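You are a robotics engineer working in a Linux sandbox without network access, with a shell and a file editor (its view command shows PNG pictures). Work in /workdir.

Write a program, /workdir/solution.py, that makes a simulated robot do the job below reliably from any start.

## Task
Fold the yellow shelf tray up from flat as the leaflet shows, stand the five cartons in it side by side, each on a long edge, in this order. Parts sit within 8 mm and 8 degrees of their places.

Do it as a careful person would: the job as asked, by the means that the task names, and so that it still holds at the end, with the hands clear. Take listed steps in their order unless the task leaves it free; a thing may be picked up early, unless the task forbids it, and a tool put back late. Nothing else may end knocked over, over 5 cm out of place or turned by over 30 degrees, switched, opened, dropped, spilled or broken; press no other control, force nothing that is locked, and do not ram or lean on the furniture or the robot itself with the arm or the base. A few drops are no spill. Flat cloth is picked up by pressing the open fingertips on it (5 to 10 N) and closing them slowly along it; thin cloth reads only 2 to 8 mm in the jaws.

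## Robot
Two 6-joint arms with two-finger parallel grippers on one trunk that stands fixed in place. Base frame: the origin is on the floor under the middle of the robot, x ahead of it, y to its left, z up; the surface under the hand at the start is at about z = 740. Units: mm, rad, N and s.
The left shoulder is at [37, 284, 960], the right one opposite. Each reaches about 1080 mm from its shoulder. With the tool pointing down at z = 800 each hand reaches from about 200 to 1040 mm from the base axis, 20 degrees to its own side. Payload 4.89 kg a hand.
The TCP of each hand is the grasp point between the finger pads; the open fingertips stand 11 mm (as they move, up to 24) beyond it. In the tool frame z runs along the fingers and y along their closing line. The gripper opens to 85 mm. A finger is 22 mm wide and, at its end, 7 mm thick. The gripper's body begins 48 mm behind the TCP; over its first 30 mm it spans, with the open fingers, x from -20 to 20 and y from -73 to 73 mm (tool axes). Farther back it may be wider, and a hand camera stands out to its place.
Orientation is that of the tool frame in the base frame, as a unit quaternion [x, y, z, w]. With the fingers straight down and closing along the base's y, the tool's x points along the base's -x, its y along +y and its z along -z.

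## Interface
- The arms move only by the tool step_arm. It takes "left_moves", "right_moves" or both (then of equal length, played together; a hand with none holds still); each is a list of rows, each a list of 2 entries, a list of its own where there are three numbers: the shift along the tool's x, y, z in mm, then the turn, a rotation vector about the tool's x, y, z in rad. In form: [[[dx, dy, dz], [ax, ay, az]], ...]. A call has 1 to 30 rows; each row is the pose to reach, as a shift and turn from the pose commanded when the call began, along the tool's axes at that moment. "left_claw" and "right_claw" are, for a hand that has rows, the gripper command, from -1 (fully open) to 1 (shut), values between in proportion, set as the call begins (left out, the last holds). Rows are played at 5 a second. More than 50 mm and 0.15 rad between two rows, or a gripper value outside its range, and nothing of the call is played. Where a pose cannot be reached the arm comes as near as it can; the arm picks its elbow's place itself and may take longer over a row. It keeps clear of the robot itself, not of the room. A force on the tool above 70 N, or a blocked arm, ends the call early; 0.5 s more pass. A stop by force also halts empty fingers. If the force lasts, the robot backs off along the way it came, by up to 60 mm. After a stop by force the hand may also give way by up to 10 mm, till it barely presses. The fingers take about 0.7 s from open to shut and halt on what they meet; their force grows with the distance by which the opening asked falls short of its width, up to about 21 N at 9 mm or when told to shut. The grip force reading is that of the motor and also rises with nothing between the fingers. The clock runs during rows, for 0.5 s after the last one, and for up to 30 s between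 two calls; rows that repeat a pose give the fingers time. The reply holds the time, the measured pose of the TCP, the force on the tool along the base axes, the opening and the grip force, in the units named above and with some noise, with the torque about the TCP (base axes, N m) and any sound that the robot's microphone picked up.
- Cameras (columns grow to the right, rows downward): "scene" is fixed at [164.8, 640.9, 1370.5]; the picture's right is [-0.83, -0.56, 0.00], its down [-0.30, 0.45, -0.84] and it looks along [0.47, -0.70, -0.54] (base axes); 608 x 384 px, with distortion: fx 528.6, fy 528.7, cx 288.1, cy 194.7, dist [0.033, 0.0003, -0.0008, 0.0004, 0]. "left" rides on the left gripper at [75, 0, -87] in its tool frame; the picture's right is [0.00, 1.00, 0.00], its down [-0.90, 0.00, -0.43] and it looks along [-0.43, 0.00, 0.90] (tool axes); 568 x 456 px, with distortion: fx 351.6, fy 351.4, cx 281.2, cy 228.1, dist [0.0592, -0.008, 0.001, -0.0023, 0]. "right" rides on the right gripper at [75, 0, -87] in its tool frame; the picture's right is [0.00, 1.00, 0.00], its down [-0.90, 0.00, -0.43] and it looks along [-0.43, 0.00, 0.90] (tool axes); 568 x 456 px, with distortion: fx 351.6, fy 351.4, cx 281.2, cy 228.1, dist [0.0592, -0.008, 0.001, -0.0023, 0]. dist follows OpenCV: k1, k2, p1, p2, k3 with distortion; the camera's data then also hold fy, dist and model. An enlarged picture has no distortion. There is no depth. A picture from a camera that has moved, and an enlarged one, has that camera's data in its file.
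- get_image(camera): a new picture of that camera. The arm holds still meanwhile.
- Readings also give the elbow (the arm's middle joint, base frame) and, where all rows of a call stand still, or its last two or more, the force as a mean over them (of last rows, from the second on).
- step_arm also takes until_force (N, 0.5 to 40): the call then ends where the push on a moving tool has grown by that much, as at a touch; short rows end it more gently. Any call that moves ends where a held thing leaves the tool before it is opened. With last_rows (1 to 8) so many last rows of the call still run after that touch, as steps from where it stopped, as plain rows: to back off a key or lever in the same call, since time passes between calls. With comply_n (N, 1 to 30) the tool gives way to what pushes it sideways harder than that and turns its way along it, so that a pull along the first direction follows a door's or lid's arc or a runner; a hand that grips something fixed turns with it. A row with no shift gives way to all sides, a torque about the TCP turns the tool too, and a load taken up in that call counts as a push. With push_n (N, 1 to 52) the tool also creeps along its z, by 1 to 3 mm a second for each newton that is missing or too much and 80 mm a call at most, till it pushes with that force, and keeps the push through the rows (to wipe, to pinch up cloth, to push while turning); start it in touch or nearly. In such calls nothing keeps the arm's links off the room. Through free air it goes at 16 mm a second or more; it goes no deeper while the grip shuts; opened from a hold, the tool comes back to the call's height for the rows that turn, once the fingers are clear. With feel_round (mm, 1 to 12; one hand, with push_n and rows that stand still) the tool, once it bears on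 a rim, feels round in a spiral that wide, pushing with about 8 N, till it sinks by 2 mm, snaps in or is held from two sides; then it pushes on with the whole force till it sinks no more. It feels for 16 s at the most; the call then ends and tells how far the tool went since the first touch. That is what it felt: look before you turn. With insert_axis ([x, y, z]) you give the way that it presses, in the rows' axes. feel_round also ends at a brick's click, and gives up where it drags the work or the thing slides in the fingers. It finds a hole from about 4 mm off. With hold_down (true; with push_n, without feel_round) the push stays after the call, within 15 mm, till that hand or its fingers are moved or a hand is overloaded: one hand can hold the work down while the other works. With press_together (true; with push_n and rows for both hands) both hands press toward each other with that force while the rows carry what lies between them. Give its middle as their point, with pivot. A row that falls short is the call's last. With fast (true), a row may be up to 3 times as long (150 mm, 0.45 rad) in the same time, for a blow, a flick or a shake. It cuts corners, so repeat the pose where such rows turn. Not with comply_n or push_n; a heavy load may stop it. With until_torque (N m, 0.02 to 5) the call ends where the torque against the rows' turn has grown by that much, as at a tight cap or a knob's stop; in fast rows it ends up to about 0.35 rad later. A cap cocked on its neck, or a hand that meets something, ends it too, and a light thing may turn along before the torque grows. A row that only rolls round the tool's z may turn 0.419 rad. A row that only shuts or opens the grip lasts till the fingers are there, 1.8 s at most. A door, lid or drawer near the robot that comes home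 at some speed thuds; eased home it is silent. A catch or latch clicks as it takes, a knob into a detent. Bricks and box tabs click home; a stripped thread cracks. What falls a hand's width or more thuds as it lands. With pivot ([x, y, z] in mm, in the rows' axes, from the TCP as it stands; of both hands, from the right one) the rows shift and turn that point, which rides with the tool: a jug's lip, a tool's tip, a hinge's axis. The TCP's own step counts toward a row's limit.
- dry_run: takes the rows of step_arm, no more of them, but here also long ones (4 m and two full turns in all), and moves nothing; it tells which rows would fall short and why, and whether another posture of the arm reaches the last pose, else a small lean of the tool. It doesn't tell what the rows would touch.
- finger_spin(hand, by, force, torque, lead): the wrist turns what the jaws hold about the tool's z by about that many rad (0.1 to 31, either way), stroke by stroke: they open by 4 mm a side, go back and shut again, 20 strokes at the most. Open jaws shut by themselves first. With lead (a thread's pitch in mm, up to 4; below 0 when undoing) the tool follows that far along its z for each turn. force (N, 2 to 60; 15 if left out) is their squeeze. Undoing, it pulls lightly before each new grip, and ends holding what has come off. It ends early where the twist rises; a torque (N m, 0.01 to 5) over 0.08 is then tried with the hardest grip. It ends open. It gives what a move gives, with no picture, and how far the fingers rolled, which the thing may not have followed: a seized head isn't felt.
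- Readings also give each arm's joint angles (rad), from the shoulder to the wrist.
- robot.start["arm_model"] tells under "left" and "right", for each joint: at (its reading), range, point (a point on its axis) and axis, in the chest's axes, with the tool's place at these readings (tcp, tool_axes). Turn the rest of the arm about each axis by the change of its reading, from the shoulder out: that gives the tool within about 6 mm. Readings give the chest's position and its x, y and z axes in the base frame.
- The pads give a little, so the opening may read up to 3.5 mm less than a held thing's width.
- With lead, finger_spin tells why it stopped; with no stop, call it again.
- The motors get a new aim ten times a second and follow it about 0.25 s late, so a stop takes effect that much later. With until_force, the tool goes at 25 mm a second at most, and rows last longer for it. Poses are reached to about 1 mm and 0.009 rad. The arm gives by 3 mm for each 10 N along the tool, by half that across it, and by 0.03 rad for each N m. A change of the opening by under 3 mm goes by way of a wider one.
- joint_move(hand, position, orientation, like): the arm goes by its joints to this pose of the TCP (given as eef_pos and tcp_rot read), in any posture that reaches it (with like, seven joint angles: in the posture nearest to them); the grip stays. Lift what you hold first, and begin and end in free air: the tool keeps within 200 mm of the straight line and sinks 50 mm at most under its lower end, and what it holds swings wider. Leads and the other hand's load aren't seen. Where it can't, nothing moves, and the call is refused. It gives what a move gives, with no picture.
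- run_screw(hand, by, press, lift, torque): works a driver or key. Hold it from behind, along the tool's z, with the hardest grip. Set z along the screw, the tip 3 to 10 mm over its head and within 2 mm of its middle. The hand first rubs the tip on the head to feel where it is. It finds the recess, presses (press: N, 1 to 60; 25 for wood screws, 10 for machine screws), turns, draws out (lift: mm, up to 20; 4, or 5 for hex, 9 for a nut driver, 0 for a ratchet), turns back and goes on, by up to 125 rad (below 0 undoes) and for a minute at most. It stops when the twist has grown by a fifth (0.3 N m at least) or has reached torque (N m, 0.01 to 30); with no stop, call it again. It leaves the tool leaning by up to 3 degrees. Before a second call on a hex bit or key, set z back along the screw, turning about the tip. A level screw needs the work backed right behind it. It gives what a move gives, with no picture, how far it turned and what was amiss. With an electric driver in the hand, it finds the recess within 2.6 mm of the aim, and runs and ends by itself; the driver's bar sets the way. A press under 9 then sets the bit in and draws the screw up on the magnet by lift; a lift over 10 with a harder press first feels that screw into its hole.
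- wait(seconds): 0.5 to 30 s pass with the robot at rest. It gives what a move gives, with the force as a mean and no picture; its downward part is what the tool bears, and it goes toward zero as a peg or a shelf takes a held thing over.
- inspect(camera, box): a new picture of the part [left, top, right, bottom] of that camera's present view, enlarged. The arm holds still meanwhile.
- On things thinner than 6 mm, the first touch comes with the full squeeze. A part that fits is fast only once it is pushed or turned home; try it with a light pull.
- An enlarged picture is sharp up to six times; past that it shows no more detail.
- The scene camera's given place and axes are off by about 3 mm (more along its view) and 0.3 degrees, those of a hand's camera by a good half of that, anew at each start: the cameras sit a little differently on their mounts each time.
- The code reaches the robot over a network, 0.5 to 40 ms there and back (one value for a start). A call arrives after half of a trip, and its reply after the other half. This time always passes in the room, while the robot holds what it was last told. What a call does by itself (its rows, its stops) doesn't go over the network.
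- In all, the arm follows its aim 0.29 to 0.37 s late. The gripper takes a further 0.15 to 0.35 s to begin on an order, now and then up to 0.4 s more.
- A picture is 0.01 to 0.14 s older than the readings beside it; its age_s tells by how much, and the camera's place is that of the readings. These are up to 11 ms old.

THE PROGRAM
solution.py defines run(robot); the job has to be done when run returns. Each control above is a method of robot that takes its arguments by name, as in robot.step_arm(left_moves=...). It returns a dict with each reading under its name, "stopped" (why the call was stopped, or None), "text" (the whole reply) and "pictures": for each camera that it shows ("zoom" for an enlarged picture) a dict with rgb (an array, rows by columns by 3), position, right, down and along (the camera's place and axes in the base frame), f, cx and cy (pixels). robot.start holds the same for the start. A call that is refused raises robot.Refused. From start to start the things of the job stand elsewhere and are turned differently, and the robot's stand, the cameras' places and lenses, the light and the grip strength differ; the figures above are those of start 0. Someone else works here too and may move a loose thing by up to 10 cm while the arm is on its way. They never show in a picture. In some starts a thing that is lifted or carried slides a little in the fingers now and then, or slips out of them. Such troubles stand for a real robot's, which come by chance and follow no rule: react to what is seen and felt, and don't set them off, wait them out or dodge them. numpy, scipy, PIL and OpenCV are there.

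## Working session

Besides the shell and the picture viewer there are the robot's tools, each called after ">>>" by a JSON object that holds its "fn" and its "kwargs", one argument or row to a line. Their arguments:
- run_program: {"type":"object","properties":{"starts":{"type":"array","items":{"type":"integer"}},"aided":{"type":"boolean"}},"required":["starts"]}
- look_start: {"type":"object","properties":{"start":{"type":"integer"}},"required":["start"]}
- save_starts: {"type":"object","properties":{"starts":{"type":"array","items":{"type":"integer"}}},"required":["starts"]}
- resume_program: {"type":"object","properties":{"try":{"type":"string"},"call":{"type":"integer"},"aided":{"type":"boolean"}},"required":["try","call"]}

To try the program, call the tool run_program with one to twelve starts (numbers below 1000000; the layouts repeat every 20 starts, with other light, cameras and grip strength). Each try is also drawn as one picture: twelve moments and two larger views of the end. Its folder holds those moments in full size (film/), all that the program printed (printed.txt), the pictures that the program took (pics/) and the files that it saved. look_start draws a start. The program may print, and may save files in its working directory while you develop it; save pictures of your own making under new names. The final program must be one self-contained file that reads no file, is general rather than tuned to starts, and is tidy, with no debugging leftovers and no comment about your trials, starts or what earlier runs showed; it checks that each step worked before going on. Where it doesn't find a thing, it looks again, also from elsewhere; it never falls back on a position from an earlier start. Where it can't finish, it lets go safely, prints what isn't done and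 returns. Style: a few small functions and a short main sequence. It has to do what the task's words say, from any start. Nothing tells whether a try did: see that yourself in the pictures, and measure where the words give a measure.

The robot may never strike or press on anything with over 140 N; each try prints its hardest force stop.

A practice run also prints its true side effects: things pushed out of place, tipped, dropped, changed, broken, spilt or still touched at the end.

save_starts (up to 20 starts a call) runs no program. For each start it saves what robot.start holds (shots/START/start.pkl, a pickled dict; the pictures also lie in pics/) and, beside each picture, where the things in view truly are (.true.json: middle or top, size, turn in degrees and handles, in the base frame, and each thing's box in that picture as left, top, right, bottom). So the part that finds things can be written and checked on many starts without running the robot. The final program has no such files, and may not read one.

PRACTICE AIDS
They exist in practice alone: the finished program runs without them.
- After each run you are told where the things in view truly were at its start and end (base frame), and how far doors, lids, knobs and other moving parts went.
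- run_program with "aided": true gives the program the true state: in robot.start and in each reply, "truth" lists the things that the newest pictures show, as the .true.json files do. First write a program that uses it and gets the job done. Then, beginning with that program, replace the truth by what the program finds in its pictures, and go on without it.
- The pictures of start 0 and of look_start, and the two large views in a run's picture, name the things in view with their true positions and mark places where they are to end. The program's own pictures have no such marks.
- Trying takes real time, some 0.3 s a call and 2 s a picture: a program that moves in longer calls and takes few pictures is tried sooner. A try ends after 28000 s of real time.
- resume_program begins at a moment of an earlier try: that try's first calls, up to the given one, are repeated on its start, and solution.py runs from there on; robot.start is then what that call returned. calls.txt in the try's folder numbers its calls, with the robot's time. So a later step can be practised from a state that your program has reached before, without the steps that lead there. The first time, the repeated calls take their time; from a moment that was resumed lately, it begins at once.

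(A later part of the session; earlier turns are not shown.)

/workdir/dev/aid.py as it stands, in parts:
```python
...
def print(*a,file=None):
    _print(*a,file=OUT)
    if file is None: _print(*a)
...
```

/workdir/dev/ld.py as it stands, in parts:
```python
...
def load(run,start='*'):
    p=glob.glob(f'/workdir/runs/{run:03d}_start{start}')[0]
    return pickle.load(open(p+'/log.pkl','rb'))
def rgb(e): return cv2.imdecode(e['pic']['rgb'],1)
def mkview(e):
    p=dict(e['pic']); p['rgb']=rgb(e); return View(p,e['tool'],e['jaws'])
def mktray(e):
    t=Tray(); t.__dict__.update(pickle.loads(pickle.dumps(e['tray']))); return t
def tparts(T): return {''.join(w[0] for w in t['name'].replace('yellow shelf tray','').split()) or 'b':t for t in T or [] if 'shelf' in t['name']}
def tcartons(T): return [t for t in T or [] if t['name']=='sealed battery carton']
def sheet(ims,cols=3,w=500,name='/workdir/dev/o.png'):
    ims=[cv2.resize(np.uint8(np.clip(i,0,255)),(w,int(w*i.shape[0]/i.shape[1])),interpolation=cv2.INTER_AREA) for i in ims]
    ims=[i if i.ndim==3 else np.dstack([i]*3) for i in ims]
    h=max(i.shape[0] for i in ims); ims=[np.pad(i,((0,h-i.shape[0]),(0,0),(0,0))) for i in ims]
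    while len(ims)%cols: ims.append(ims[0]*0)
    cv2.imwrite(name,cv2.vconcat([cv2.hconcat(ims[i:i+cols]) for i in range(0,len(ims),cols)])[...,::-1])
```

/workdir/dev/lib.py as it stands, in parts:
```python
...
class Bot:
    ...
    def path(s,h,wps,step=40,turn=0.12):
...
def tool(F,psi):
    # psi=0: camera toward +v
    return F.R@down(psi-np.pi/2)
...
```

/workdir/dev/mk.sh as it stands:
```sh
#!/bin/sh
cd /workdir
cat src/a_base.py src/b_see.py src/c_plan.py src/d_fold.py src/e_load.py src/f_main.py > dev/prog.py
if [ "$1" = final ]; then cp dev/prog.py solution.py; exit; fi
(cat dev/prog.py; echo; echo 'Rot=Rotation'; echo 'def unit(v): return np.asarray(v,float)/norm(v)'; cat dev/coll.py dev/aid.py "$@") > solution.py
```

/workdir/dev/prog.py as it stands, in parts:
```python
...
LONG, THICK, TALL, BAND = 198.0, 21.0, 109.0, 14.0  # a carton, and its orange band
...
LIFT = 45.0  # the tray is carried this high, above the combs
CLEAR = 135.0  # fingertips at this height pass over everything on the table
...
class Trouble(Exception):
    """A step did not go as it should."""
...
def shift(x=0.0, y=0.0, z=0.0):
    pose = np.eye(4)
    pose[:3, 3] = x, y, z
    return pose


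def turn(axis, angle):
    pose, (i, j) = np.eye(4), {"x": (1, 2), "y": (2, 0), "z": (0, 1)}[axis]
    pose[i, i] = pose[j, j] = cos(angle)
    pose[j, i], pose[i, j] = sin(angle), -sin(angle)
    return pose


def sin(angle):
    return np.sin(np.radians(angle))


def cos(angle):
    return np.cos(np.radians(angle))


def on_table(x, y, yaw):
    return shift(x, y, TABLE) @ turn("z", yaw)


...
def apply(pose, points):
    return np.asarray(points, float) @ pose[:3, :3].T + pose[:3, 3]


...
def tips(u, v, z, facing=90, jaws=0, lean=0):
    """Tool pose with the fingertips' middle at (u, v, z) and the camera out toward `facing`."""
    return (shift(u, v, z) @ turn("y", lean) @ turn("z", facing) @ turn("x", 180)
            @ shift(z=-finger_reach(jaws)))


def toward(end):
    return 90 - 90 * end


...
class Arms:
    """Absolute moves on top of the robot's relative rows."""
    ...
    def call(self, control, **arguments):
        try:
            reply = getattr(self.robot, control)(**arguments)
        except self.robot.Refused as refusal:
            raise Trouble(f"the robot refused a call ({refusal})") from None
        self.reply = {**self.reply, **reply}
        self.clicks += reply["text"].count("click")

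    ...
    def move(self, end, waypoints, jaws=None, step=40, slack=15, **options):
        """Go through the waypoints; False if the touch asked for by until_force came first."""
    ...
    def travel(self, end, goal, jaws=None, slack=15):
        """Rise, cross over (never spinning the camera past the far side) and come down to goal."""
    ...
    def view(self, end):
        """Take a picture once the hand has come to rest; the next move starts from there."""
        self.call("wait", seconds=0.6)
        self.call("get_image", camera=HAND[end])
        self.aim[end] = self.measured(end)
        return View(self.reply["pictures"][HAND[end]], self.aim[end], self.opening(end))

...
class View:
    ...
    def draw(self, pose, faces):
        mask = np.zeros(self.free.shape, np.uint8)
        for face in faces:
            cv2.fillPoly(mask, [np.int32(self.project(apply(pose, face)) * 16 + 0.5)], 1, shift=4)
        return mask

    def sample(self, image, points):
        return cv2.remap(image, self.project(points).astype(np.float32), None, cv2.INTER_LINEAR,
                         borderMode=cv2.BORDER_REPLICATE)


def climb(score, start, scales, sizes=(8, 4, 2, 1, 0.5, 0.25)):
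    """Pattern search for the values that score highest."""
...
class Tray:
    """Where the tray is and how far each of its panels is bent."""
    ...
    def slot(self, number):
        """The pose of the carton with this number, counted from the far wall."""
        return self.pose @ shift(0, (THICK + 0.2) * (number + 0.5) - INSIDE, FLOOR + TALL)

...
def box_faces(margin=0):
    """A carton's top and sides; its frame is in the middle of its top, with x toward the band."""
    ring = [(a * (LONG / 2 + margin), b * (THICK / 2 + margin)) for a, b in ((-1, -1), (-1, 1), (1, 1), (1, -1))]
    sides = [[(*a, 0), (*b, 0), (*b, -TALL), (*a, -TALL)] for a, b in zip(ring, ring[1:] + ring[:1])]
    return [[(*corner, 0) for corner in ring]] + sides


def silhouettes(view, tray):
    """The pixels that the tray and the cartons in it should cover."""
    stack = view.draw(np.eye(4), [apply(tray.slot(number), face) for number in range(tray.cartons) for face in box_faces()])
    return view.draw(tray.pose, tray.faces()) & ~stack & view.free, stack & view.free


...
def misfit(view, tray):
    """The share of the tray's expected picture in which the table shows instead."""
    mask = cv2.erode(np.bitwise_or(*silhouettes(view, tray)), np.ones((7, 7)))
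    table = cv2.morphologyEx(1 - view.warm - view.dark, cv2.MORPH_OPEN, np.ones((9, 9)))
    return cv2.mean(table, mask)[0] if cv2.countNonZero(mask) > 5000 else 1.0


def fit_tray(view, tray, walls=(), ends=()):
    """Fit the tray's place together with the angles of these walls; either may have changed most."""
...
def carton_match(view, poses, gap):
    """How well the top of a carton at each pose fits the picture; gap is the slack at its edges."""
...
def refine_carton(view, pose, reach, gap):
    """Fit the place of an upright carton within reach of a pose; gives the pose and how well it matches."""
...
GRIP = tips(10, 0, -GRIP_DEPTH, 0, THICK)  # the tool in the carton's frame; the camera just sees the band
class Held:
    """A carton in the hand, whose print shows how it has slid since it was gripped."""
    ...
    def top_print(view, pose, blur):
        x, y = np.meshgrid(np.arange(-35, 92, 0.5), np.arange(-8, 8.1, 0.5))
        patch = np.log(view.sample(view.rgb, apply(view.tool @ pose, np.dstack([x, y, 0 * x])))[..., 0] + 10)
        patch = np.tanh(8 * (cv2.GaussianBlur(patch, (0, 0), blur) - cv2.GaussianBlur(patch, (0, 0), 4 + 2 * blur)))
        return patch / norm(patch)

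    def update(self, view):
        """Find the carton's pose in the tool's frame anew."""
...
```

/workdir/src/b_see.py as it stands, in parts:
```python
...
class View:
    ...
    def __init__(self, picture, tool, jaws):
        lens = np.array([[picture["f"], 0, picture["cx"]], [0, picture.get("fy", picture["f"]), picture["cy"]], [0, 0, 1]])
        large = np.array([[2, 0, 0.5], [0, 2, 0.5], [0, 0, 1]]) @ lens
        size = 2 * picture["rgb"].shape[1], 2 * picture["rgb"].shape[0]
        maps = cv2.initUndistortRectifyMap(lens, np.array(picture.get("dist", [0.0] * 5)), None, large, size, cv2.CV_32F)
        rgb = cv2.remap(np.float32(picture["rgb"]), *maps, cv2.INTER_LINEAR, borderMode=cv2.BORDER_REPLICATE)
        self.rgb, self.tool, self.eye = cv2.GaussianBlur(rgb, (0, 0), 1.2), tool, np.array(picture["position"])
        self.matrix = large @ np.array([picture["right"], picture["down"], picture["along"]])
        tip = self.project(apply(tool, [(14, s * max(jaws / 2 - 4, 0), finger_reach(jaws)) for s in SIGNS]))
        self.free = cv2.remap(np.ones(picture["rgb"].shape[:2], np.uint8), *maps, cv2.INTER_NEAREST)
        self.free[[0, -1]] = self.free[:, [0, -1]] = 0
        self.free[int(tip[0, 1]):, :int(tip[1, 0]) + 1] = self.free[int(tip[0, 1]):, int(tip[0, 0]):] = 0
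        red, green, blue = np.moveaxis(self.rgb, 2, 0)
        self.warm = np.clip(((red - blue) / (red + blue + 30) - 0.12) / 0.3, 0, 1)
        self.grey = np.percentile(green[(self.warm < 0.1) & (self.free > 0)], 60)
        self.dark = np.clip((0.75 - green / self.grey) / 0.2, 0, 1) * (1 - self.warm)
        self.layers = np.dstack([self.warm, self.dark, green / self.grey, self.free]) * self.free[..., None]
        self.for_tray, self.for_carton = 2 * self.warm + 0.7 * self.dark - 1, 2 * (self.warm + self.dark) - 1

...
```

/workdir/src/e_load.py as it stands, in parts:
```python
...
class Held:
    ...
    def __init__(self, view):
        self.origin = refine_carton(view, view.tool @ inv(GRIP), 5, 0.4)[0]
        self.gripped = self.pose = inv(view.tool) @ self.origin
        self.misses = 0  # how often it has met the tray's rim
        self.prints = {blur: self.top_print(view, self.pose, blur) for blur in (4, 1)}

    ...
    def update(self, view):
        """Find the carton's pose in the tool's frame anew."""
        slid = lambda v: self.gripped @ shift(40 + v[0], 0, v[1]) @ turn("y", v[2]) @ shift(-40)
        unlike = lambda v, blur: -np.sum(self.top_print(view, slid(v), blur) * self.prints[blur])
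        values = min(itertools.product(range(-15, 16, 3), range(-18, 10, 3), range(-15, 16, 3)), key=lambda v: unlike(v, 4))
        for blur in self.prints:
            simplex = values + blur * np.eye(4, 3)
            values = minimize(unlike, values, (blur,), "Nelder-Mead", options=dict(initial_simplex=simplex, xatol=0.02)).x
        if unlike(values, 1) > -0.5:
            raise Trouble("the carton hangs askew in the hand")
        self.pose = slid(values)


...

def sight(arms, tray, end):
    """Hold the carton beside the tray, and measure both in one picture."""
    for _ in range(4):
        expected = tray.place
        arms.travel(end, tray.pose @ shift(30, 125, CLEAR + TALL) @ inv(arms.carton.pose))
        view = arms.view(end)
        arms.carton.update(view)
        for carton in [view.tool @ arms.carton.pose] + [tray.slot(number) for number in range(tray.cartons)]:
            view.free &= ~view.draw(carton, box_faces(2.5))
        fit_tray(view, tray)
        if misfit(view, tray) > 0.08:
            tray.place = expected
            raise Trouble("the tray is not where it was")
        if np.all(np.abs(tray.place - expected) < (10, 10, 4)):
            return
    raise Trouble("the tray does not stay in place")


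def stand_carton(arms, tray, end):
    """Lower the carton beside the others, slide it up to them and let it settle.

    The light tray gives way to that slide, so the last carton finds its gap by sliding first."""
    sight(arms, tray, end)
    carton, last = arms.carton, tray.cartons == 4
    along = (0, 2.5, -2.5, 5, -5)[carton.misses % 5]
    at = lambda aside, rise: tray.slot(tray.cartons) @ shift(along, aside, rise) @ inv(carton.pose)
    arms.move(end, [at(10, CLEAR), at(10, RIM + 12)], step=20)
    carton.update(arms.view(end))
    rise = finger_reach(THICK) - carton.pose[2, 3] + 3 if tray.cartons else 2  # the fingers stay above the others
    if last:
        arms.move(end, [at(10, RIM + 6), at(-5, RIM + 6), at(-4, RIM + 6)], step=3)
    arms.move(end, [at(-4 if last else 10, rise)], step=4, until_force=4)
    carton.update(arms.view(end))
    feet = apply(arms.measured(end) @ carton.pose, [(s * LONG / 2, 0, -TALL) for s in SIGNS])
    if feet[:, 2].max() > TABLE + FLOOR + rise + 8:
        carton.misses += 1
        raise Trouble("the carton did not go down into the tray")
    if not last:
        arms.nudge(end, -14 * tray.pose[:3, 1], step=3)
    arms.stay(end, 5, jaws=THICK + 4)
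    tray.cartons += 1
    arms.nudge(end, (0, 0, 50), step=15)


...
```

View /workdir/dev/o.png

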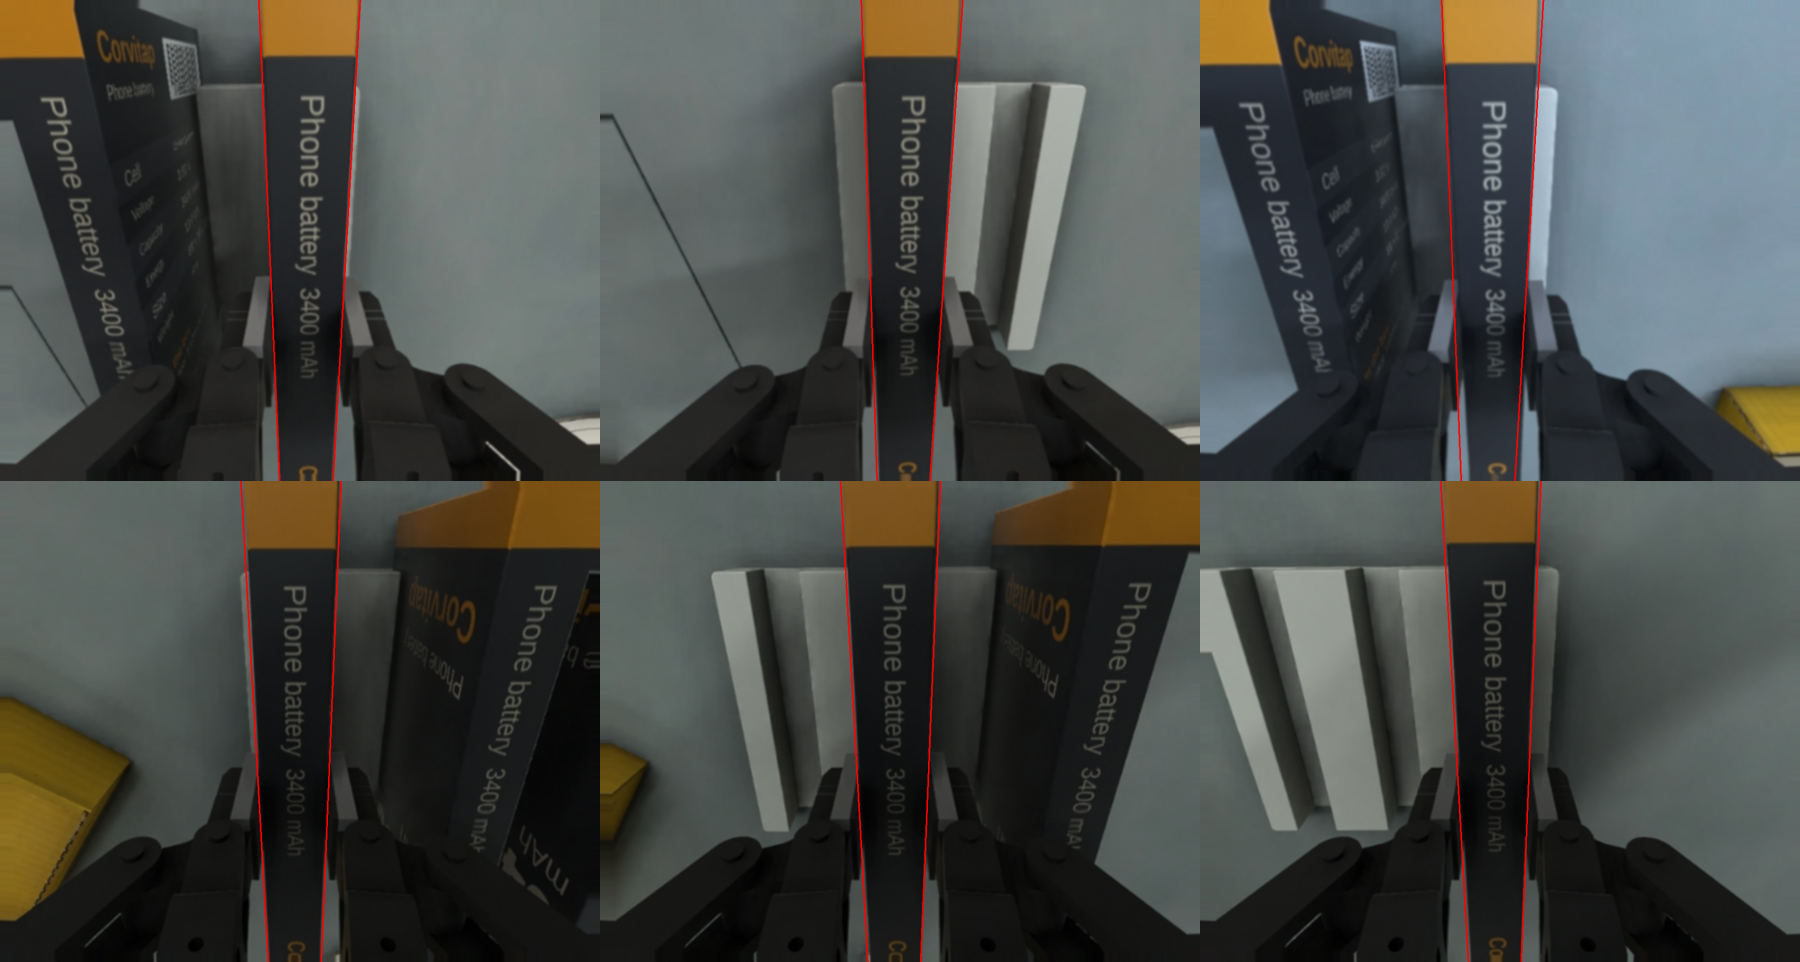

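```bash
cd /workdir/dev; cat > t1.py <<'E'
from ld import *
import os
def fit(view,free_yaw):
    base=view.tool@inv(GRIP)
    pose=refine_carton(view,base,5,0.6)[0]
    d=inv(base)@pose
    moved=lambda v: base@shift(10+v[0],v[1],v[2])@turn('z',v[3])@shift(-10)
    v=np.array([d[0,3],apply(d,[60,0,0])[1],0,0])
    for gap in (1,0.4):
        v=climb(lambda v:carton_match(view,moved(v)[None],gap)[0],v,(gap,gap,3*gap,0.5*gap*free_yaw),(2,1,.5,.2))
    return moved(v),v,carton_match(view,moved(v)[None],0.4)[0]
for p in sorted(glob.glob('/workdir/runs/03[6-9]_start*')):
    if not os.path.exists(p+'/log.pkl'): continue
    L=pickle.load(open(p+'/log.pkl','rb'))
    for i,e in enumerate(L):
        if e['label']=='pick_carton' and e['jaws']<25:
            v=mkview(e); out=''
            j=[k for k in range(i,len(L)) if L[k]['label']=='sight'][0]; w=mkview(L[j])
            for fy in (0,1):
                pose,val,m=fit(v,fy)
                H=Held(v); H.gripped=inv(v.tool)@pose; H.prints={b:H.top_print(v,H.gripped,b) for b in (4,1)}; H.update(w)
                out+=f"{val} {m:.2f} corr {np.sum(H.top_print(w,H.pose,1)*H.prints[1]):.2f} | "
            H=Held(v);H.update(w)
            print(p[-11:],i,e['end'],out,f"{np.sum(H.top_print(w,H.pose,1)*H.prints[1]):.2f}", fit(w,1)[1:][0])
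E
OMP_NUM_THREADS=1 python t1.py
```

```text
038_start43 93 -1 [ 1.  -0.2 -2.1  0. ] 0.20 corr 0.95 | [ 1.  -0.1 -2.1 -0.1] 0.21 corr 0.95 |  0.94 [ 1.3 -0.5 -3.   0.7]
038_start43 107 -1 [ 0.7  0.5 -1.7  0. ] 0.27 corr 0.97 | [ 0.7  0.6 -1.8 -0.2] 0.28 corr 0.97 |  0.97 [ 1.4  0.5 -1.5 -0. ]
038_start45 44 1 [ 2.6 -1.3 -4.6  0. ] 0.32 corr 0.96 | [ 2.6 -1.3 -4.4 -0.1] 0.32 corr 0.96 |  0.96 [  3.7  -1.7 -10.4   0.3]
038_start45 52 1 [-0.  -1.2 -4.3  0. ] 0.24 corr 0.94 | [-0.  -1.  -3.7 -0.2] 0.25 corr 0.94 |  0.94 [ 1.8 -1.4 -4.5 -0.1]
038_start45 60 1 [ 3.5 -1.3 -5.1  0. ] 0.31 corr 0.98 | [ 3.5 -1.3 -5.1  0. ] 0.31 corr 0.98 |  0.98 [ 4.9 -1.2 -5.4  0.1]
038_start45 68 -1 [ 1.8 -3.7 -1.5  0. ] 0.26 corr 0.89 | [ 1.8 -3.7 -1.6  0.1] 0.28 corr 0.89 |  0.89 [ 2.2 -3.1 -1.8  0.1]
038_start45 76 -1 [ 1.4 -3.8 -2.4  0. ] 0.29 corr 0.94 | [ 1.4 -3.8 -2.2 -0. ] 0.29 corr 0.94 |  0.93 [ 2.6 -3.2 -2.8 -0.2]
039_start46 50 1 [ 0.2 -1.  -3.9  0. ] 0.31 corr 0.95 | [ 0.2 -1.  -3.9  0. ] 0.31 corr 0.95 |  0.95 [ 0.7 -0.4 -3.8 -0.1]
039_start46 58 1 [ 0.4 -1.7 -2.3  0. ] 0.27 corr 0.90 | [ 0.4 -1.4 -2.4 -0.2] 0.27 corr 0.90 |  0.90 [ 0.7 -0.9 -2.4 -0.1]
039_start46 66 1 [ 0.4 -1.2 -2.8  0. ] 0.27 corr 0.96 | [ 0.4 -1.2 -2.8 -0. ] 0.27 corr 0.96 |  0.96 [ 0.5 -1.  -3.2  0.1]
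039_start46 74 -1 [ 0.2 -0.2 -3.6  0. ] 0.14 corr 0.73 | [ 0.2 -0.7 -3.2  0.7] 0.13 corr 0.72 |  0.73 [ 0.6  0.7 -3.1  0.2]
039_start46 82 -1 [ 0.5  0.1 -0.9  0. ] 0.25 corr 0.82 | [ 0.5  0.  -0.9  0.1] 0.26 corr 0.82 |  0.82 [ 1.1  1.2 -0.9 -0.4]
039_start62 48 1 [ 2.6 -0.7  3.   0. ] 0.28 corr 0.83 | [ 2.5 -0.6  3.2 -0.1] 0.28 corr 0.83 |  0.84 [ 2.5 -1.3  1.8 -0. ]
039_start62 56 1 [ 0.6 -0.4  3.   0. ] 0.23 corr 0.82 | [ 0.6 -0.5  2.   0.3] 0.22 corr 0.82 |  0.82 [ 0.7 -1.1  1.6 -0. ]
039_start62 64 1 [-0.  -0.3  3.6  0. ] 0.25 corr 0.78 | [-0.  -0.3  3.6  0. ] 0.25 corr 0.78 |  0.78 [ 0.7 -1.2  2.7  0. ]
039_start62 72 -1 [-0.4  1.6 -2.8  0. ] 0.15 corr 0.81 | [-0.4  1.7 -2.8 -0.1] 0.15 corr 0.81 |  0.73 [ 0.4  0.8 -2.8 -0.1]
039_start62 84 -1 [-1.8  1.  -0.7  0. ] 0.22 corr 0.98 | [-1.8  1.  -0.8 -0. ] 0.22 corr 0.98 |  0.98 [-1.2  0.9 -0.6  0.1]
039_start63 82 1 [-1.   0.1 -3.   0. ] 0.11 corr 0.68 | [-1.  -0.2 -3.4  0.4] 0.12 corr 0.68 |  0.65 [-0.4  1.2 -1.6  0.1]
039_start63 92 1 [ 0.6 -0.2 -0.2  0. ] 0.13 corr 0.67 | [ 0.6 -0.7 -1.2  0.6] 0.13 corr 0.68 |  0.68 [ 1.   1.1 -1.8  0.1]
039_start63 102 1 [ 0.3 -0.9 -4.3  0. ] 0.21 corr 0.70 | [ 0.4 -0.9 -4.2  0. ] 0.21 corr 0.70 |  0.69 [ 0.5  0.5 -4.9 -0. ]
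039_start63 112 -1 [ 0.4 -1.1  1.3  0. ] 0.24 corr 0.81 | [ 0.3 -1.6  0.6  0.6] 0.24 corr 0.81 |  0.80 [-0.1 -0.1  0.2 -0.1]
039_start63 120 -1 [ 2.4 -0.7 -3.   0. ] 0.27 corr 0.84 | [ 2.4 -0.7 -3.   0. ] 0.28 corr 0.84 |  0.84 [ 2.   0.8 -2.5 -0.8]
039_start64 48 1 [-0.1  2.3 -4.2  0. ] 0.27 corr 0.98 | [-0.1  2.3 -4.4  0.1] 0.27 corr 0.98 |  0.97 [-0.9  3.   2.5 -0.3]
039_start64 56 1 [-0.   2.1 -3.7  0. ] 0.24 corr 0.98 | [-0.   1.9 -4.7  0.4] 0.24 corr 0.98 |  0.98 [-0.4  2.8  2.9 -0.1]
039_start64 64 1 [ 1.   2.3 -4.8  0. ] 0.30 corr 0.96 | [ 1.   2.3 -4.7 -0. ] 0.30 corr 0.96 |  0.96 [ 0.4  2.4 -3.9  0. ]
039_start64 72 -1 [ 1.1  1.5 -2.1  0. ] 0.19 corr 0.95 | [ 1.   1.7 -3.1 -0.2] 0.20 corr 0.95 |  0.94 [ 0.1  1.3 -3.3 -0.1]
039_start64 80 -1 [ 0.2  1.3 -2.3  0. ] 0.27 corr 0.98 | [ 0.2  1.2 -2.3  0.1] 0.28 corr 0.98 |  0.97 [-0.6  1.2 -2.  -0.1]
```

```bash
cd /workdir; python - <<'E'
import re
p='src/e_load.py'; s=open(p).read()
s=s.replace('''        self.gripped = self.pose = inv(view.tool) @ self.origin
''','''        x, y, _ = apply(GRIP @ inv(view.tool) @ self.origin, (50, 0, 0))  # its best seen part; the pads set its yaw
        self.gripped = self.pose = inv(GRIP) @ shift(x - 50, y)
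''')
s=s.replace('''        slid = lambda v: self.gripped @ shift(40 + v[0], 0, v[1]) @ turn("y", v[2]) @ shift(-40)
''','''        slid = lambda v: self.gripped @ shift(40 + v[0], v[1] / 4, v[2]) @ turn("y", v[3]) @ shift(-40)
''')
s=s.replace('''        values = min(itertools.product(range(-15, 16, 3), range(-18, 10, 3), range(-15, 16, 3)), key=lambda v: unlike(v, 4))
''','''        guesses = itertools.product(range(-15, 16, 3), [0], range(-18, 10, 3), range(-15, 16, 3))
        values = min(guesses, key=lambda v: unlike(v, 4))
''')
s=s.replace("np.eye(4, 3)","np.eye(5, 4)")
open(p,'w').write(s)
E
dev/mk.sh; cd dev; cat > t1.py <<'E'
from ld import *
import os
for p in sorted(glob.glob('/workdir/runs/03[6-9]_start*')):
    if not os.path.exists(p+'/log.pkl'): continue
    L=pickle.load(open(p+'/log.pkl','rb')); H=None
    for i,e in enumerate(L):
        if e['label']=='pick_carton' and e['jaws']<25:
            H=Held(mkview(e)); print('\n'+p[-7:],i,e['end'],end=': ')
        elif e['label'] in('sight','stand_carton') and H:
            w=mkview(e); H.update(w); d=GRIP@H.pose; T=w.tool@H.pose
            c=apply(T,[0,0,-TALL/2]); t=min(tcartons(e['truth']),key=lambda t:norm(t['centre']-c))
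            print(d[:3,3],f"{np.sum(H.top_print(w,H.pose,1)*H.prints[1]):.2f} t{t['tilt']}/{np.degrees(np.arccos(T[2,2])):.1f}",end=' | ')
E
OMP_NUM_THREADS=1 python t1.py
```

```text
start43 93 -1: [ 1.2  0.3 -0. ] 0.97 t1/0.1 | [ 1.5  0.5 -0.1] 0.98 t0/0.4 | [1.3 0.7 0.1] 0.98 t1/0.3 | 
start43 107 -1: [1.4 0.5 0.1] 0.97 t1/0.3 | [ 1.4  0.5 -0.5] 0.98 t1/0.3 | [1.4 0.5 0.1] 0.98 t1/0.4 | 
start45 44 1: [ 3.6 -1.5 -6.2] 0.97 t1/0.9 | [  3.4  -1.4 -10.2] 0.98 t1/0.6 | [  3.5  -1.  -10.1] 0.98 t0/0.0 | 
start45 52 1: [ 1.7 -1.4 -0.3] 0.98 t0/0.3 | [ 1.7 -0.9 -0.2] 0.98 t0/0.3 | [ 1.5 -1.3 -0. ] 0.98 t0/0.4 | 
start45 60 1: [ 4.7 -1.  -0.3] 0.98 t1/0.2 | [ 4.7 -1.1  0.1] 0.98 t1/0.2 | [ 5.  -1.  -0.2] 0.98 t1/0.1 | 
start45 68 -1: [ 2.2 -3.   0. ] 0.98 t1/0.1 | [ 2.7 -3.  -0.2] 0.99 t1/0.6 | [ 2.6 -3.2 -0.2] 0.99 t1/0.5 | 
start45 76 -1: [ 2.6 -3.3 -0.6] 0.98 t2/0.3 | [ 2.  -3.3 -0.3] 0.98 t1/0.2 | [ 2.3 -3.1 -0. ] 0.98 t1/0.6 | [ 2.1 -3.4  0.1] 0.98 t1/0.2 | [ 2.3 -3.  -0.3] 0.98 t1/0.2 | [ 2.2 -2.7 -0.2] 0.98 t1/0.6 | [ 1.9 -2.8 -0.4] 0.98 t1/0.8 | [ 1.8 -2.8 -0.1] 0.98 t1/0.4 | [ 2.  -2.6 -0.2] 0.98 t1/0.3 | 
start46 50 1: [ 0.6 -0.7  0.4] 0.98 t1/0.5 | [ 0.3 -0.5 -0.1] 0.98 t1/0.1 | [ 0.6 -0.6  0. ] 0.98 t1/0.4 | 
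start46 58 1: [ 0.7 -1.1  0.1] 0.98 t1/0.1 | [ 0.4 -0.9  0.1] 0.98 t1/0.1 | [ 0.7 -0.6  0.3] 0.98 t1/0.1 | 
start46 66 1: [ 0.5 -0.8 -0.1] 0.98 t0/0.3 | [ 0.8 -0.6 -0. ] 0.98 t1/0.5 | [ 0.8 -0.4 -0. ] 0.98 t0/0.1 | 
start46 74 -1: [0.6 1.1 0.1] 0.98 t0/0.2 | [0.6 1.2 0.1] 0.98 t1/0.2 | [0.7 1.1 0.2] 0.98 t1/0.2 | 
start46 82 -1: [ 1.2  0.9 -0.2] 0.98 t0/0.3 | [0.9 0.9 0. ] 0.98 t0/0.5 | [ 1.1  0.7 -0.1] 0.98 t0/0.5 | 
start62 48 1: [ 2.6 -1.6 -0.5] 0.99 t0/0.4 | [ 2.5 -1.5 -0.2] 0.99 t1/0.1 | [ 3.  -1.7 -0.5] 0.99 t1/0.1 | 
start62 56 1: [ 0.7 -1.4 -0.4] 0.99 t1/0.2 | [ 0.7 -1.2 -0.2] 0.99 t1/0.2 | [ 0.6 -1.6 -0.5] 0.99 t0/0.1 | 
start62 64 1: [ 0.7 -1.3 -0.3] 0.99 t0/0.2 | [ 0.4 -1.1 -0.1] 0.99 t0/0.2 | [ 0.4 -1.  -0.2] 0.99 t0/0.1 | 
start62 72 -1: [0.3 1.  0.3] 0.98 t0/0.1 | [ 0.3  0.8 -0. ] 0.97 t4/4.2 | [ 0.5  1.1 -0.1] 0.97 t5/4.9 | [0.4 0.9 0. ] 0.98 t0/0.4 | [0.2 1.  0. ] 0.98 t0/0.2 | [0.5 1.  0.3] 0.98 t4/4.2 | 
start62 84 -1: [-1.3  0.9 -0. ] 0.98 t0/0.1 | [-1.2  0.4  0.1] 0.98 t0/0.5 | [-1.1  0.6  0.1] 0.98 t0/0.1 | [-1.4  0.7  0.2] 0.98 t0/0.1 | 
start63 82 1: [-0.4  1.   0.4] 0.98 t0/0.2 | [-0.6  0.9  0.4] 0.99 t1/0.6 | [-0.4  0.9  0.3] 0.99 t1/0.6 | 
start63 92 1: [ 1.1  1.  -0.2] 0.98 t1/0.2 | [ 1.2  0.9 -0.1] 0.99 t1/0.5 | [1.2 0.7 0. ] 0.99 t1/0.5 | 
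start63 102 1: [ 0.5  0.5 -0. ] 0.98 t1/0.6 | [ 0.6  0.8 -0.1] 0.99 t1/0.4 | [0.5 0.8 0. ] 0.99 t1/0.2 | 
start63 112 -1: [-0.2 -0.3 -0.4] 0.99 t0/0.0 | [-0.4 -0.1  0. ] 0.98 t0/0.4 | [-0.1 -0.3 -0.1] 0.98 t0/0.2 | 
start63 120 -1: [1.9 0.2 0.6] 0.98 t0/0.3 | [1.8 0.2 0.8] 0.98 t0/0.2 | [2.1 0.3 0.4] 0.98 t0/0.4 | 
start64 48 1: [-0.9  2.1  0.5] 0.98 t1/0.3 | [-0.7  2.   0.3] 0.98 t1/0.4 | [-0.8  2.1  0.2] 0.98 t1/0.3 | 
start64 56 1: [-0.5  2.   0.3] 0.98 t1/0.3 | [-0.4  2.1  0.2] 0.98 t1/0.3 | [-0.6  2.5  0.3] 0.98 t0/0.4 | 
start64 64 1: [0.3 2.4 0.6] 0.97 t1/0.2 | [0.2 1.9 0.2] 0.98 t1/0.2 | [0.1 1.9 0.3] 0.98 t1/0.4 | 
start64 72 -1: [0.1 1.3 0.1] 0.98 t1/0.4 | [-0.1  1.1 -0.1] 0.98 t1/0.2 | [0.2 1.  0. ] 0.98 t0/0.1 | 
start64 80 -1: [-0.6  1.2  0. ] 0.98 t1/0.3 | [-0.5  1.  -0.4] 0.98 t1/0.3 | [-0.7  0.9 -0.6] 0.98 t0/0.3 | 
```

```bash
cd /workdir/dev; cat > t1.py <<'E'
from ld import *
import os
ims=[]
for p in sorted(glob.glob('/workdir/runs/03[8-9]_start*')):
    if not os.path.exists(p+'/log.pkl'): continue
    L=pickle.load(open(p+'/log.pkl','rb')); H=None; print('\n'+p[-7:],end=' ')
    for i,e in enumerate(L):
        if e['label']=='pick_carton' and e['jaws']<25: H=Held(mkview(e))
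        elif e['label']=='sight' and H:
            view=mkview(e); H.update(view); tray=mktray(e)
            for carton in [view.tool @ H.pose] + [tray.slot(number) for number in range(tray.cartons)]:
                view.free &= ~view.draw(carton, box_faces(2.5))
            fit_tray(view,tray); mask = cv2.erode(np.bitwise_or(*silhouettes(view, tray)), np.ones((7, 7)))
            b=tparts(e['truth'])['b']
            print(f"n{tray.cartons} {misfit(view,tray):.3f} px{cv2.countNonZero(mask)}",(tray.place[:2]-b['centre'][:2]),end=' | ')
            if tray.cartons==4 and len(ims)<6:
                im=view.rgb.copy(); im[...,2]+=120*mask; im*=(0.5+0.5*view.free)[...,None]; ims.append(im)
sheet(ims,3,600)
E
OMP_NUM_THREADS=1 python t1.py
```

```text
start42 
start43 n0 0.000 px102780 [-0.5  1.2] | n1 0.000 px65503 [-1.5  2.2] | 
start44 
start45 n0 0.000 px103703 [1.8 0.7] | n1 0.000 px60175 [0.5 1.2] | n2 0.000 px47758 [0.5 1.5] | n3 0.000 px31408 [2.3 0.7] | n4 0.001 px16098 [2.3 0.7] | n4 0.001 px15040 [2.5 0.5] | n4 0.001 px15513 [2.5 0.7] | 
start46 n0 0.000 px102186 [-0.  1.] | n1 0.000 px59331 [0.7 1.5] | n2 0.001 px44091 [0.2 1.8] | n3 0.003 px30841 [-0.8  2.3] | n4 0.007 px16866 [-0.5  2.5] | 
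start62 n0 0.000 px100576 [3.3 1. ] | n1 0.000 px60725 [1.3 0.8] | n2 0.000 px46037 [1.8 0.8] | n3 0.000 px32630 [-1.7 -0.7] | n3 0.000 px32686 [-1.5 -0.5] | n4 0.087 px41773 [-52.7  13.5] | n4 0.073 px40901 [-57.5  12.3] | 
start63 n0 0.001 px102800 [-1.3  2.4] | n1 0.001 px60679 [-0.8  1.6] | n2 0.001 px46575 [-1.3  1.6] | n3 0.001 px31464 [-0.   3.1] | n4 0.003 px17007 [-0.3  2.9] | 
start64 n0 0.000 px102168 [-3.3  0.7] | n1 0.000 px63398 [-3.5 -0.3] | n2 0.000 px48767 [-3.8  0.7] | n3 0.000 px32087 [-2.3 -0.8] | n4 0.000 px17358 [-1.8 -0.3] | 
```

View /workdir/dev/o.png

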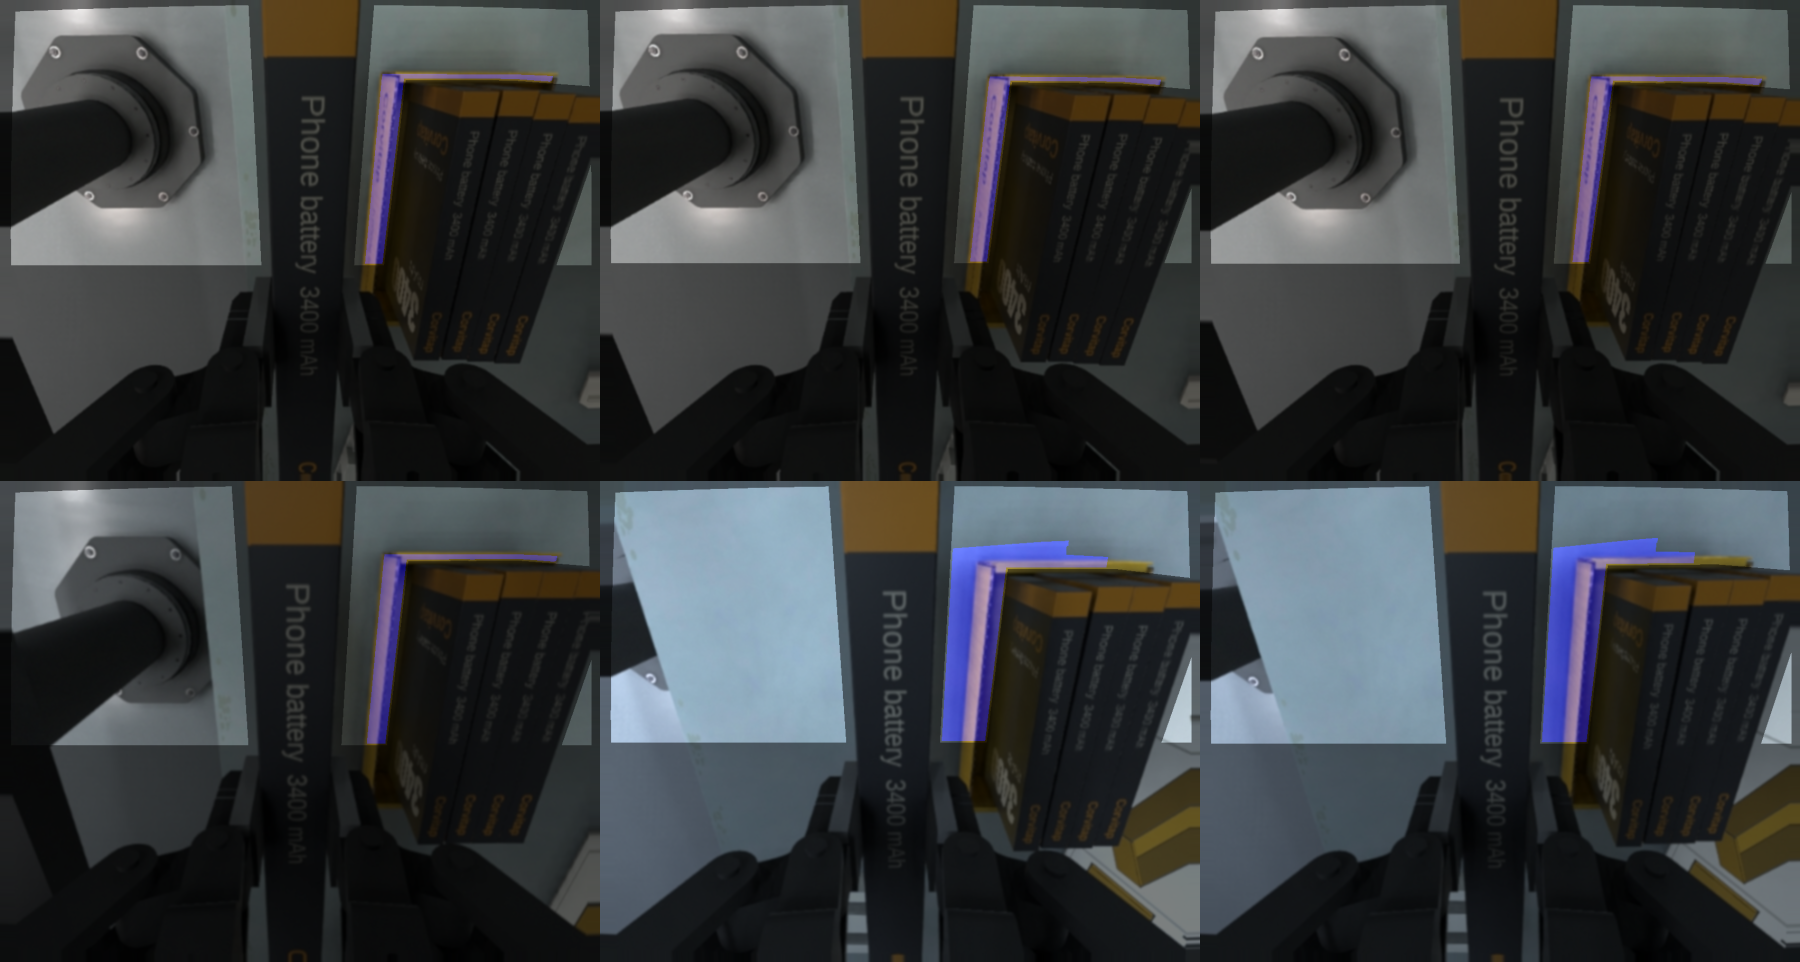

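```bash
cd /workdir/dev; cat > t1.py <<'E'
from ld import *
import os
for p in sorted(glob.glob('/workdir/runs/0[2-3][0-9]_start*')):
    if not os.path.exists(p+'/log.pkl'): continue
    try: L=pickle.load(open(p+'/log.pkl','rb'))
    except Exception: continue
    tops=[];tabs=[]
    for i,e in enumerate(L):
        if e['label'] in('find_cartons','find_tray','sight') and e.get('truth'):
            C=[t for t in tcartons(e['truth']) if t['tilt']<3 and t['centre'][2]<810]
            if not C: continue
            v=mkview(e); r=v.layers[...,2]
            for t in C:
                T=shift(*t['centre'])@turn('z',t['yaw'])@shift(z=TALL/2)
                P=apply(T,[[(x,y,0) for x in range(-80,81,4) for y in (-6,6)]])
                fr=v.sample(v.layers,P)[0]; ok=fr[:,3]>.99
                if ok.sum()>40: tops.append((np.median(fr[ok,2]),e['label']))
    if tops:
        print(p[-11:],*[f"{lab} {np.round(np.percentile([a for a,l in tops if l==lab],[0,50,100])*100)}" for lab in ('find_cartons','find_tray') if any(l==lab for a,l in tops)])
E
OMP_NUM_THREADS=1 python t1.py
```

```text
/024_start7 find_cartons [36. 36. 38.]
/025_start7 find_cartons [36. 38. 39.]
026_start27 find_cartons [34. 38. 39.]
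028_start20 find_cartons [32. 48. 67.]
028_start28 find_cartons [29. 37. 47.]
028_start32 find_cartons [29. 34. 38.] find_tray [30. 33. 42.]
034_start40 find_cartons [29. 34. 37.] find_tray [31. 38. 44.]
034_start41 find_cartons [30. 36. 45.] find_tray [31. 39. 46.]
038_start42 find_cartons [30. 38. 54.]
038_start43 find_cartons [36. 42. 47.] find_tray [30. 33. 37.]
038_start44 find_cartons [32. 36. 40.]
038_start45 find_cartons [27. 35. 40.] find_tray [25. 27. 30.]
039_start46 find_cartons [32. 36. 46.] find_tray [31. 32. 35.]
039_start62 find_cartons [29. 38. 52.] find_tray [28. 32. 35.]
039_start63 find_cartons [32. 36. 42.] find_tray [33. 35. 38.]
039_start64 find_cartons [30. 35. 41.] find_tray [36. 38. 43.]
```

```bash
cd /workdir; python - <<'E'
p='src/b_see.py'; s=open(p).read()
s=s.replace('''        self.dark = np.clip((0.75 - green / self.grey) / 0.2, 0, 1) * (1 - self.warm)
''','''        self.dark, black = (np.clip((limit - green / self.grey) / 0.2, 0, 1) * (1 - self.warm) for limit in (0.75, 0.6))
''')
s=s.replace("2 * (self.warm + self.dark) - 1","2 * (self.warm + black) - 1")
open(p,'w').write(s)
p='src/e_load.py'; s=open(p).read()
s=s.replace('''    for _ in range(4):
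        expected = tray.place
        arms.travel''','''    for _ in range(4):
        arms.travel''')
s=s.replace('''        fit_tray(view, tray)
        if misfit(view, tray) > 0.08:
            tray.place = expected
            raise Trouble("the tray is not where it was")
        if np.all(np.abs(tray.place - expected) < (10, 10, 4)):
            return
''','''        bare = copy.copy(tray)
        bare.cartons = 0
        fit_tray(view, bare)
        change = np.abs(bare.place - tray.place)
        if misfit(view, bare) > 0.08 or (tray.cartons and np.any(change > (10, 10, 4))):
            raise Trouble("the tray is not where it was")
        tray.place = bare.place
        if np.all(change < (10, 10, 4)):
            return
''')
open(p,'w').write(s)
E
dev/mk.sh; cd dev; cat > t1.py <<'E'
from ld import *
import os
rng=np.random.default_rng(0)
for p in sorted(glob.glob('/workdir/runs/03[4-9]_start*')):
    if not os.path.exists(p+'/log.pkl'): continue
    L=pickle.load(open(p+'/log.pkl','rb')); H=None; print('\n'+p[-7:],end=' ')
    for i,e in enumerate(L):
        if e['label']=='pick_carton' and e['jaws']<25: H=Held(mkview(e))
        elif e['label']=='sight' and H:
            view=mkview(e); H.update(view); tray=mktray(e); b=tparts(e['truth'])['b']; free=view.free.copy(); p0=tray.place.copy(); n=tray.cartons
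            out=[]
            for k in range(7):
                d=np.zeros(3)
                if k: a=rng.uniform(0,6.28); r=(15,25,40,60,80,100)[k-1]; d=np.array([r*np.cos(a),r*np.sin(a),rng.uniform(-5,5)])
                tray.place=p0+d; tray.cartons=n; view.free=free.copy()
                for carton in [view.tool @ H.pose] + [tray.slot(number) for number in range(tray.cartons)]:
                    view.free &= ~view.draw(carton, box_faces(2.5))
                tray.cartons=0; fit_tray(view,tray); ch=np.abs(tray.place-p0-d); err=tray.place[:2]-b['centre'][:2]
                if k==0: out.append(f"n{n} {misfit(view,tray):.2f} {err}")
                elif misfit(view,tray)<0.08 and np.all(ch<(10,10,4)) and norm(err)>5: out.append(f"MISS{d.round()}{err.round()}")
            print(*out,end=' | ')
E
OMP_NUM_THREADS=1 python t1.py
```

```text
start40 n0 0.00 [-1.1  0.1] | n1 0.00 [-1.1  1.1] | n2 0.00 [-1.4  0.6] | n3 0.00 [-2.1  0.8] | n4 0.00 [-1.9  0.6] | 
start41 n0 0.00 [ 1.4 -0.6] | n1 0.00 [-0.1 -0.1] | n2 0.00 [ 0.1 -0.6] | n3 0.00 [-1.1  1.7] | n4 0.00 [-1.1  0.9] | 
start41 
start41 
start41 
start42 
start43 n0 0.00 [-0.5  1.2] | n1 0.00 [-1.5  2.2] | 
start44 
start45 n0 0.00 [1.8 0.7] | n1 0.00 [0.5 1.2] | n2 0.00 [0.5 1.5] | n3 0.00 [2.3 0.7] | n4 0.00 [2.3 0.7] | n4 0.00 [2.5 0.5] | n4 0.00 [2.5 0.7] | 
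start46 n0 0.00 [-0.  1.] | n1 0.00 [0.7 1.5] | n2 0.00 [0.2 1.8] | n3 0.00 [-0.8  2.3] | n4 0.01 [-0.5  2.5] | 
start62 n0 0.00 [3.3 1. ] | n1 0.00 [1.3 0.8] | n2 0.00 [1.8 0.8] | n3 0.00 [-1.  -0.7] | n3 0.00 [-1.2 -0.5] | n4 0.00 [-1.7 -0.7] | n4 0.00 [-1.2 -0.5] | 
start63 n0 0.00 [-1.3  2.4] | n1 0.00 [-0.8  1.6] | n2 0.00 [-1.3  1.6] | n3 0.00 [-0.   3.1] | n4 0.00 [-0.3  2.9] | 
start64 n0 0.00 [-3.3  0.7] | n1 0.00 [-3.5 -0.3] | n2 0.00 [-3.8  0.7] | n3 0.00 [-2.3 -0.8] | n4 0.00 [-1.8 -0.3] | 
```

```bash
cd /workdir; awk '$2>118 && $2<136' runs/039_start46/calls.txt; cat dev/x0.py; ls dev; grep -n "def " dev/coll.py
```

```text
65 120.0 s step_arm
66 121.2 s wait
67 121.2 s get_image
68 123.3 s step_arm
69 125.2 s step_arm
70 128.8 s step_arm
71 131.2 s step_arm
72 132.5 s step_arm
73 133.6 s step_arm
74 135.2 s step_arm

def tt(arms,end,label,tray,mean=False):
    if mean: arms.reply={**arms.reply,**arms.robot.wait(seconds=0.6)}
    f=np.array(arms.reply[HAND[end]+'_wrist_force'])@tray.pose[:3,:3]
    aim=dict(arms.aim); v=arms.view(end); arms.aim=aim; p=apply(inv(tray.pose),arms.measured(end)[:3,3]); P=tparts(v.truth)
    print(label,p,f,'w',arms.opening(end),'c',arms.clicks,' '.join(f"{k}={t['now']:.1f}" for k,t in sorted(P.items()) if k[1:] in ('iw','ow','wt') and abs(t['now'])>0.35))
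aid.py
both.py
c1.py
coll.py
dry.py
e1.py
e2.py
e3.py
e4.py
e5.py
e6.py
e7.py
e8.py
e9.py
geo.py
grip.py
lay.py
ld.py
leaf.json
lib.py
mk.sh
o.png
plan1.py
prog.py
sheet.py
sheet0.png
sheet1.png
src_old1
stub.py
t1.py
t2.py
t3.py
tab.py
x0.py
x1.py
x2.py
x3.py
2:def _seg(a,b,r,step=None):
6:def grip_spheres(w):
23:def arm_fk(M,q):
31:def arm_ik(M,p,R,q):
38:def arm_spheres(M,q):
41:def hand_spheres(p,R,w):
43:def gap(A,B): return (_cdist(A[:,:3],B[:,:3])-A[:,3:]-B[:,3]).min()
44:def guard(b,paths,claws):
```

```bash
cd /workdir; python - <<'E'
p='src/e_load.py'; s=open(p).read()
a=s.index('def sight('); b=s.index('def stand_carton')
s=s[:a]+'''def sight(arms, tray, end):
    """Hold the carton beside the tray, and measure both in one picture."""
    arms.travel(end, tray.pose @ shift(30, 125, CLEAR + TALL) @ inv(arms.carton.pose))
    view, bare = arms.view(end), copy.copy(tray)
    arms.carton.update(view)
    for carton in [view.tool @ arms.carton.pose] + [tray.slot(number) for number in range(tray.cartons)]:
        view.free &= ~view.draw(carton, box_faces(2.5))
    bare.cartons = 0
    fit_tray(view, bare)
    if misfit(view, bare) > 0.08 or np.any(np.abs(bare.place - tray.place) > (12, 12, 5)):
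        raise Trouble("the tray is not where it was")
    tray.place = bare.place


'''+s[b:]
open(p,'w').write(s)
E
cat > dev/x4.py <<'E'

def run(robot):
    arms=Arms(robot); tray=Tray(); tray.place=np.array([592.2,6.3,48.6]); place=np.array([562.2,36.3,90]); end=1
    grip = tips(0, 56, 20, toward(end)); arms.aim[1]=tray.pose@grip
    print(arms.reply['left_joint angles'],arms.reply['right_joint angles'],arms.reply['left_eef_pos'])
    way = [on_table(*step) @ shift(z=LIFT) @ grip for step in np.linspace(tray.place, place, 5)]
    tray.place = place
    try: arms.move(end, way + [tray.pose @ grip], step=20)
    except Trouble as t: print(t)
    print(arms.reply['text']); print((tray.pose@grip)[:3,3])
    arms.call('get_image',camera='scene')
E
dev/mk.sh dev/x4.py
```

```text
(no output)
```

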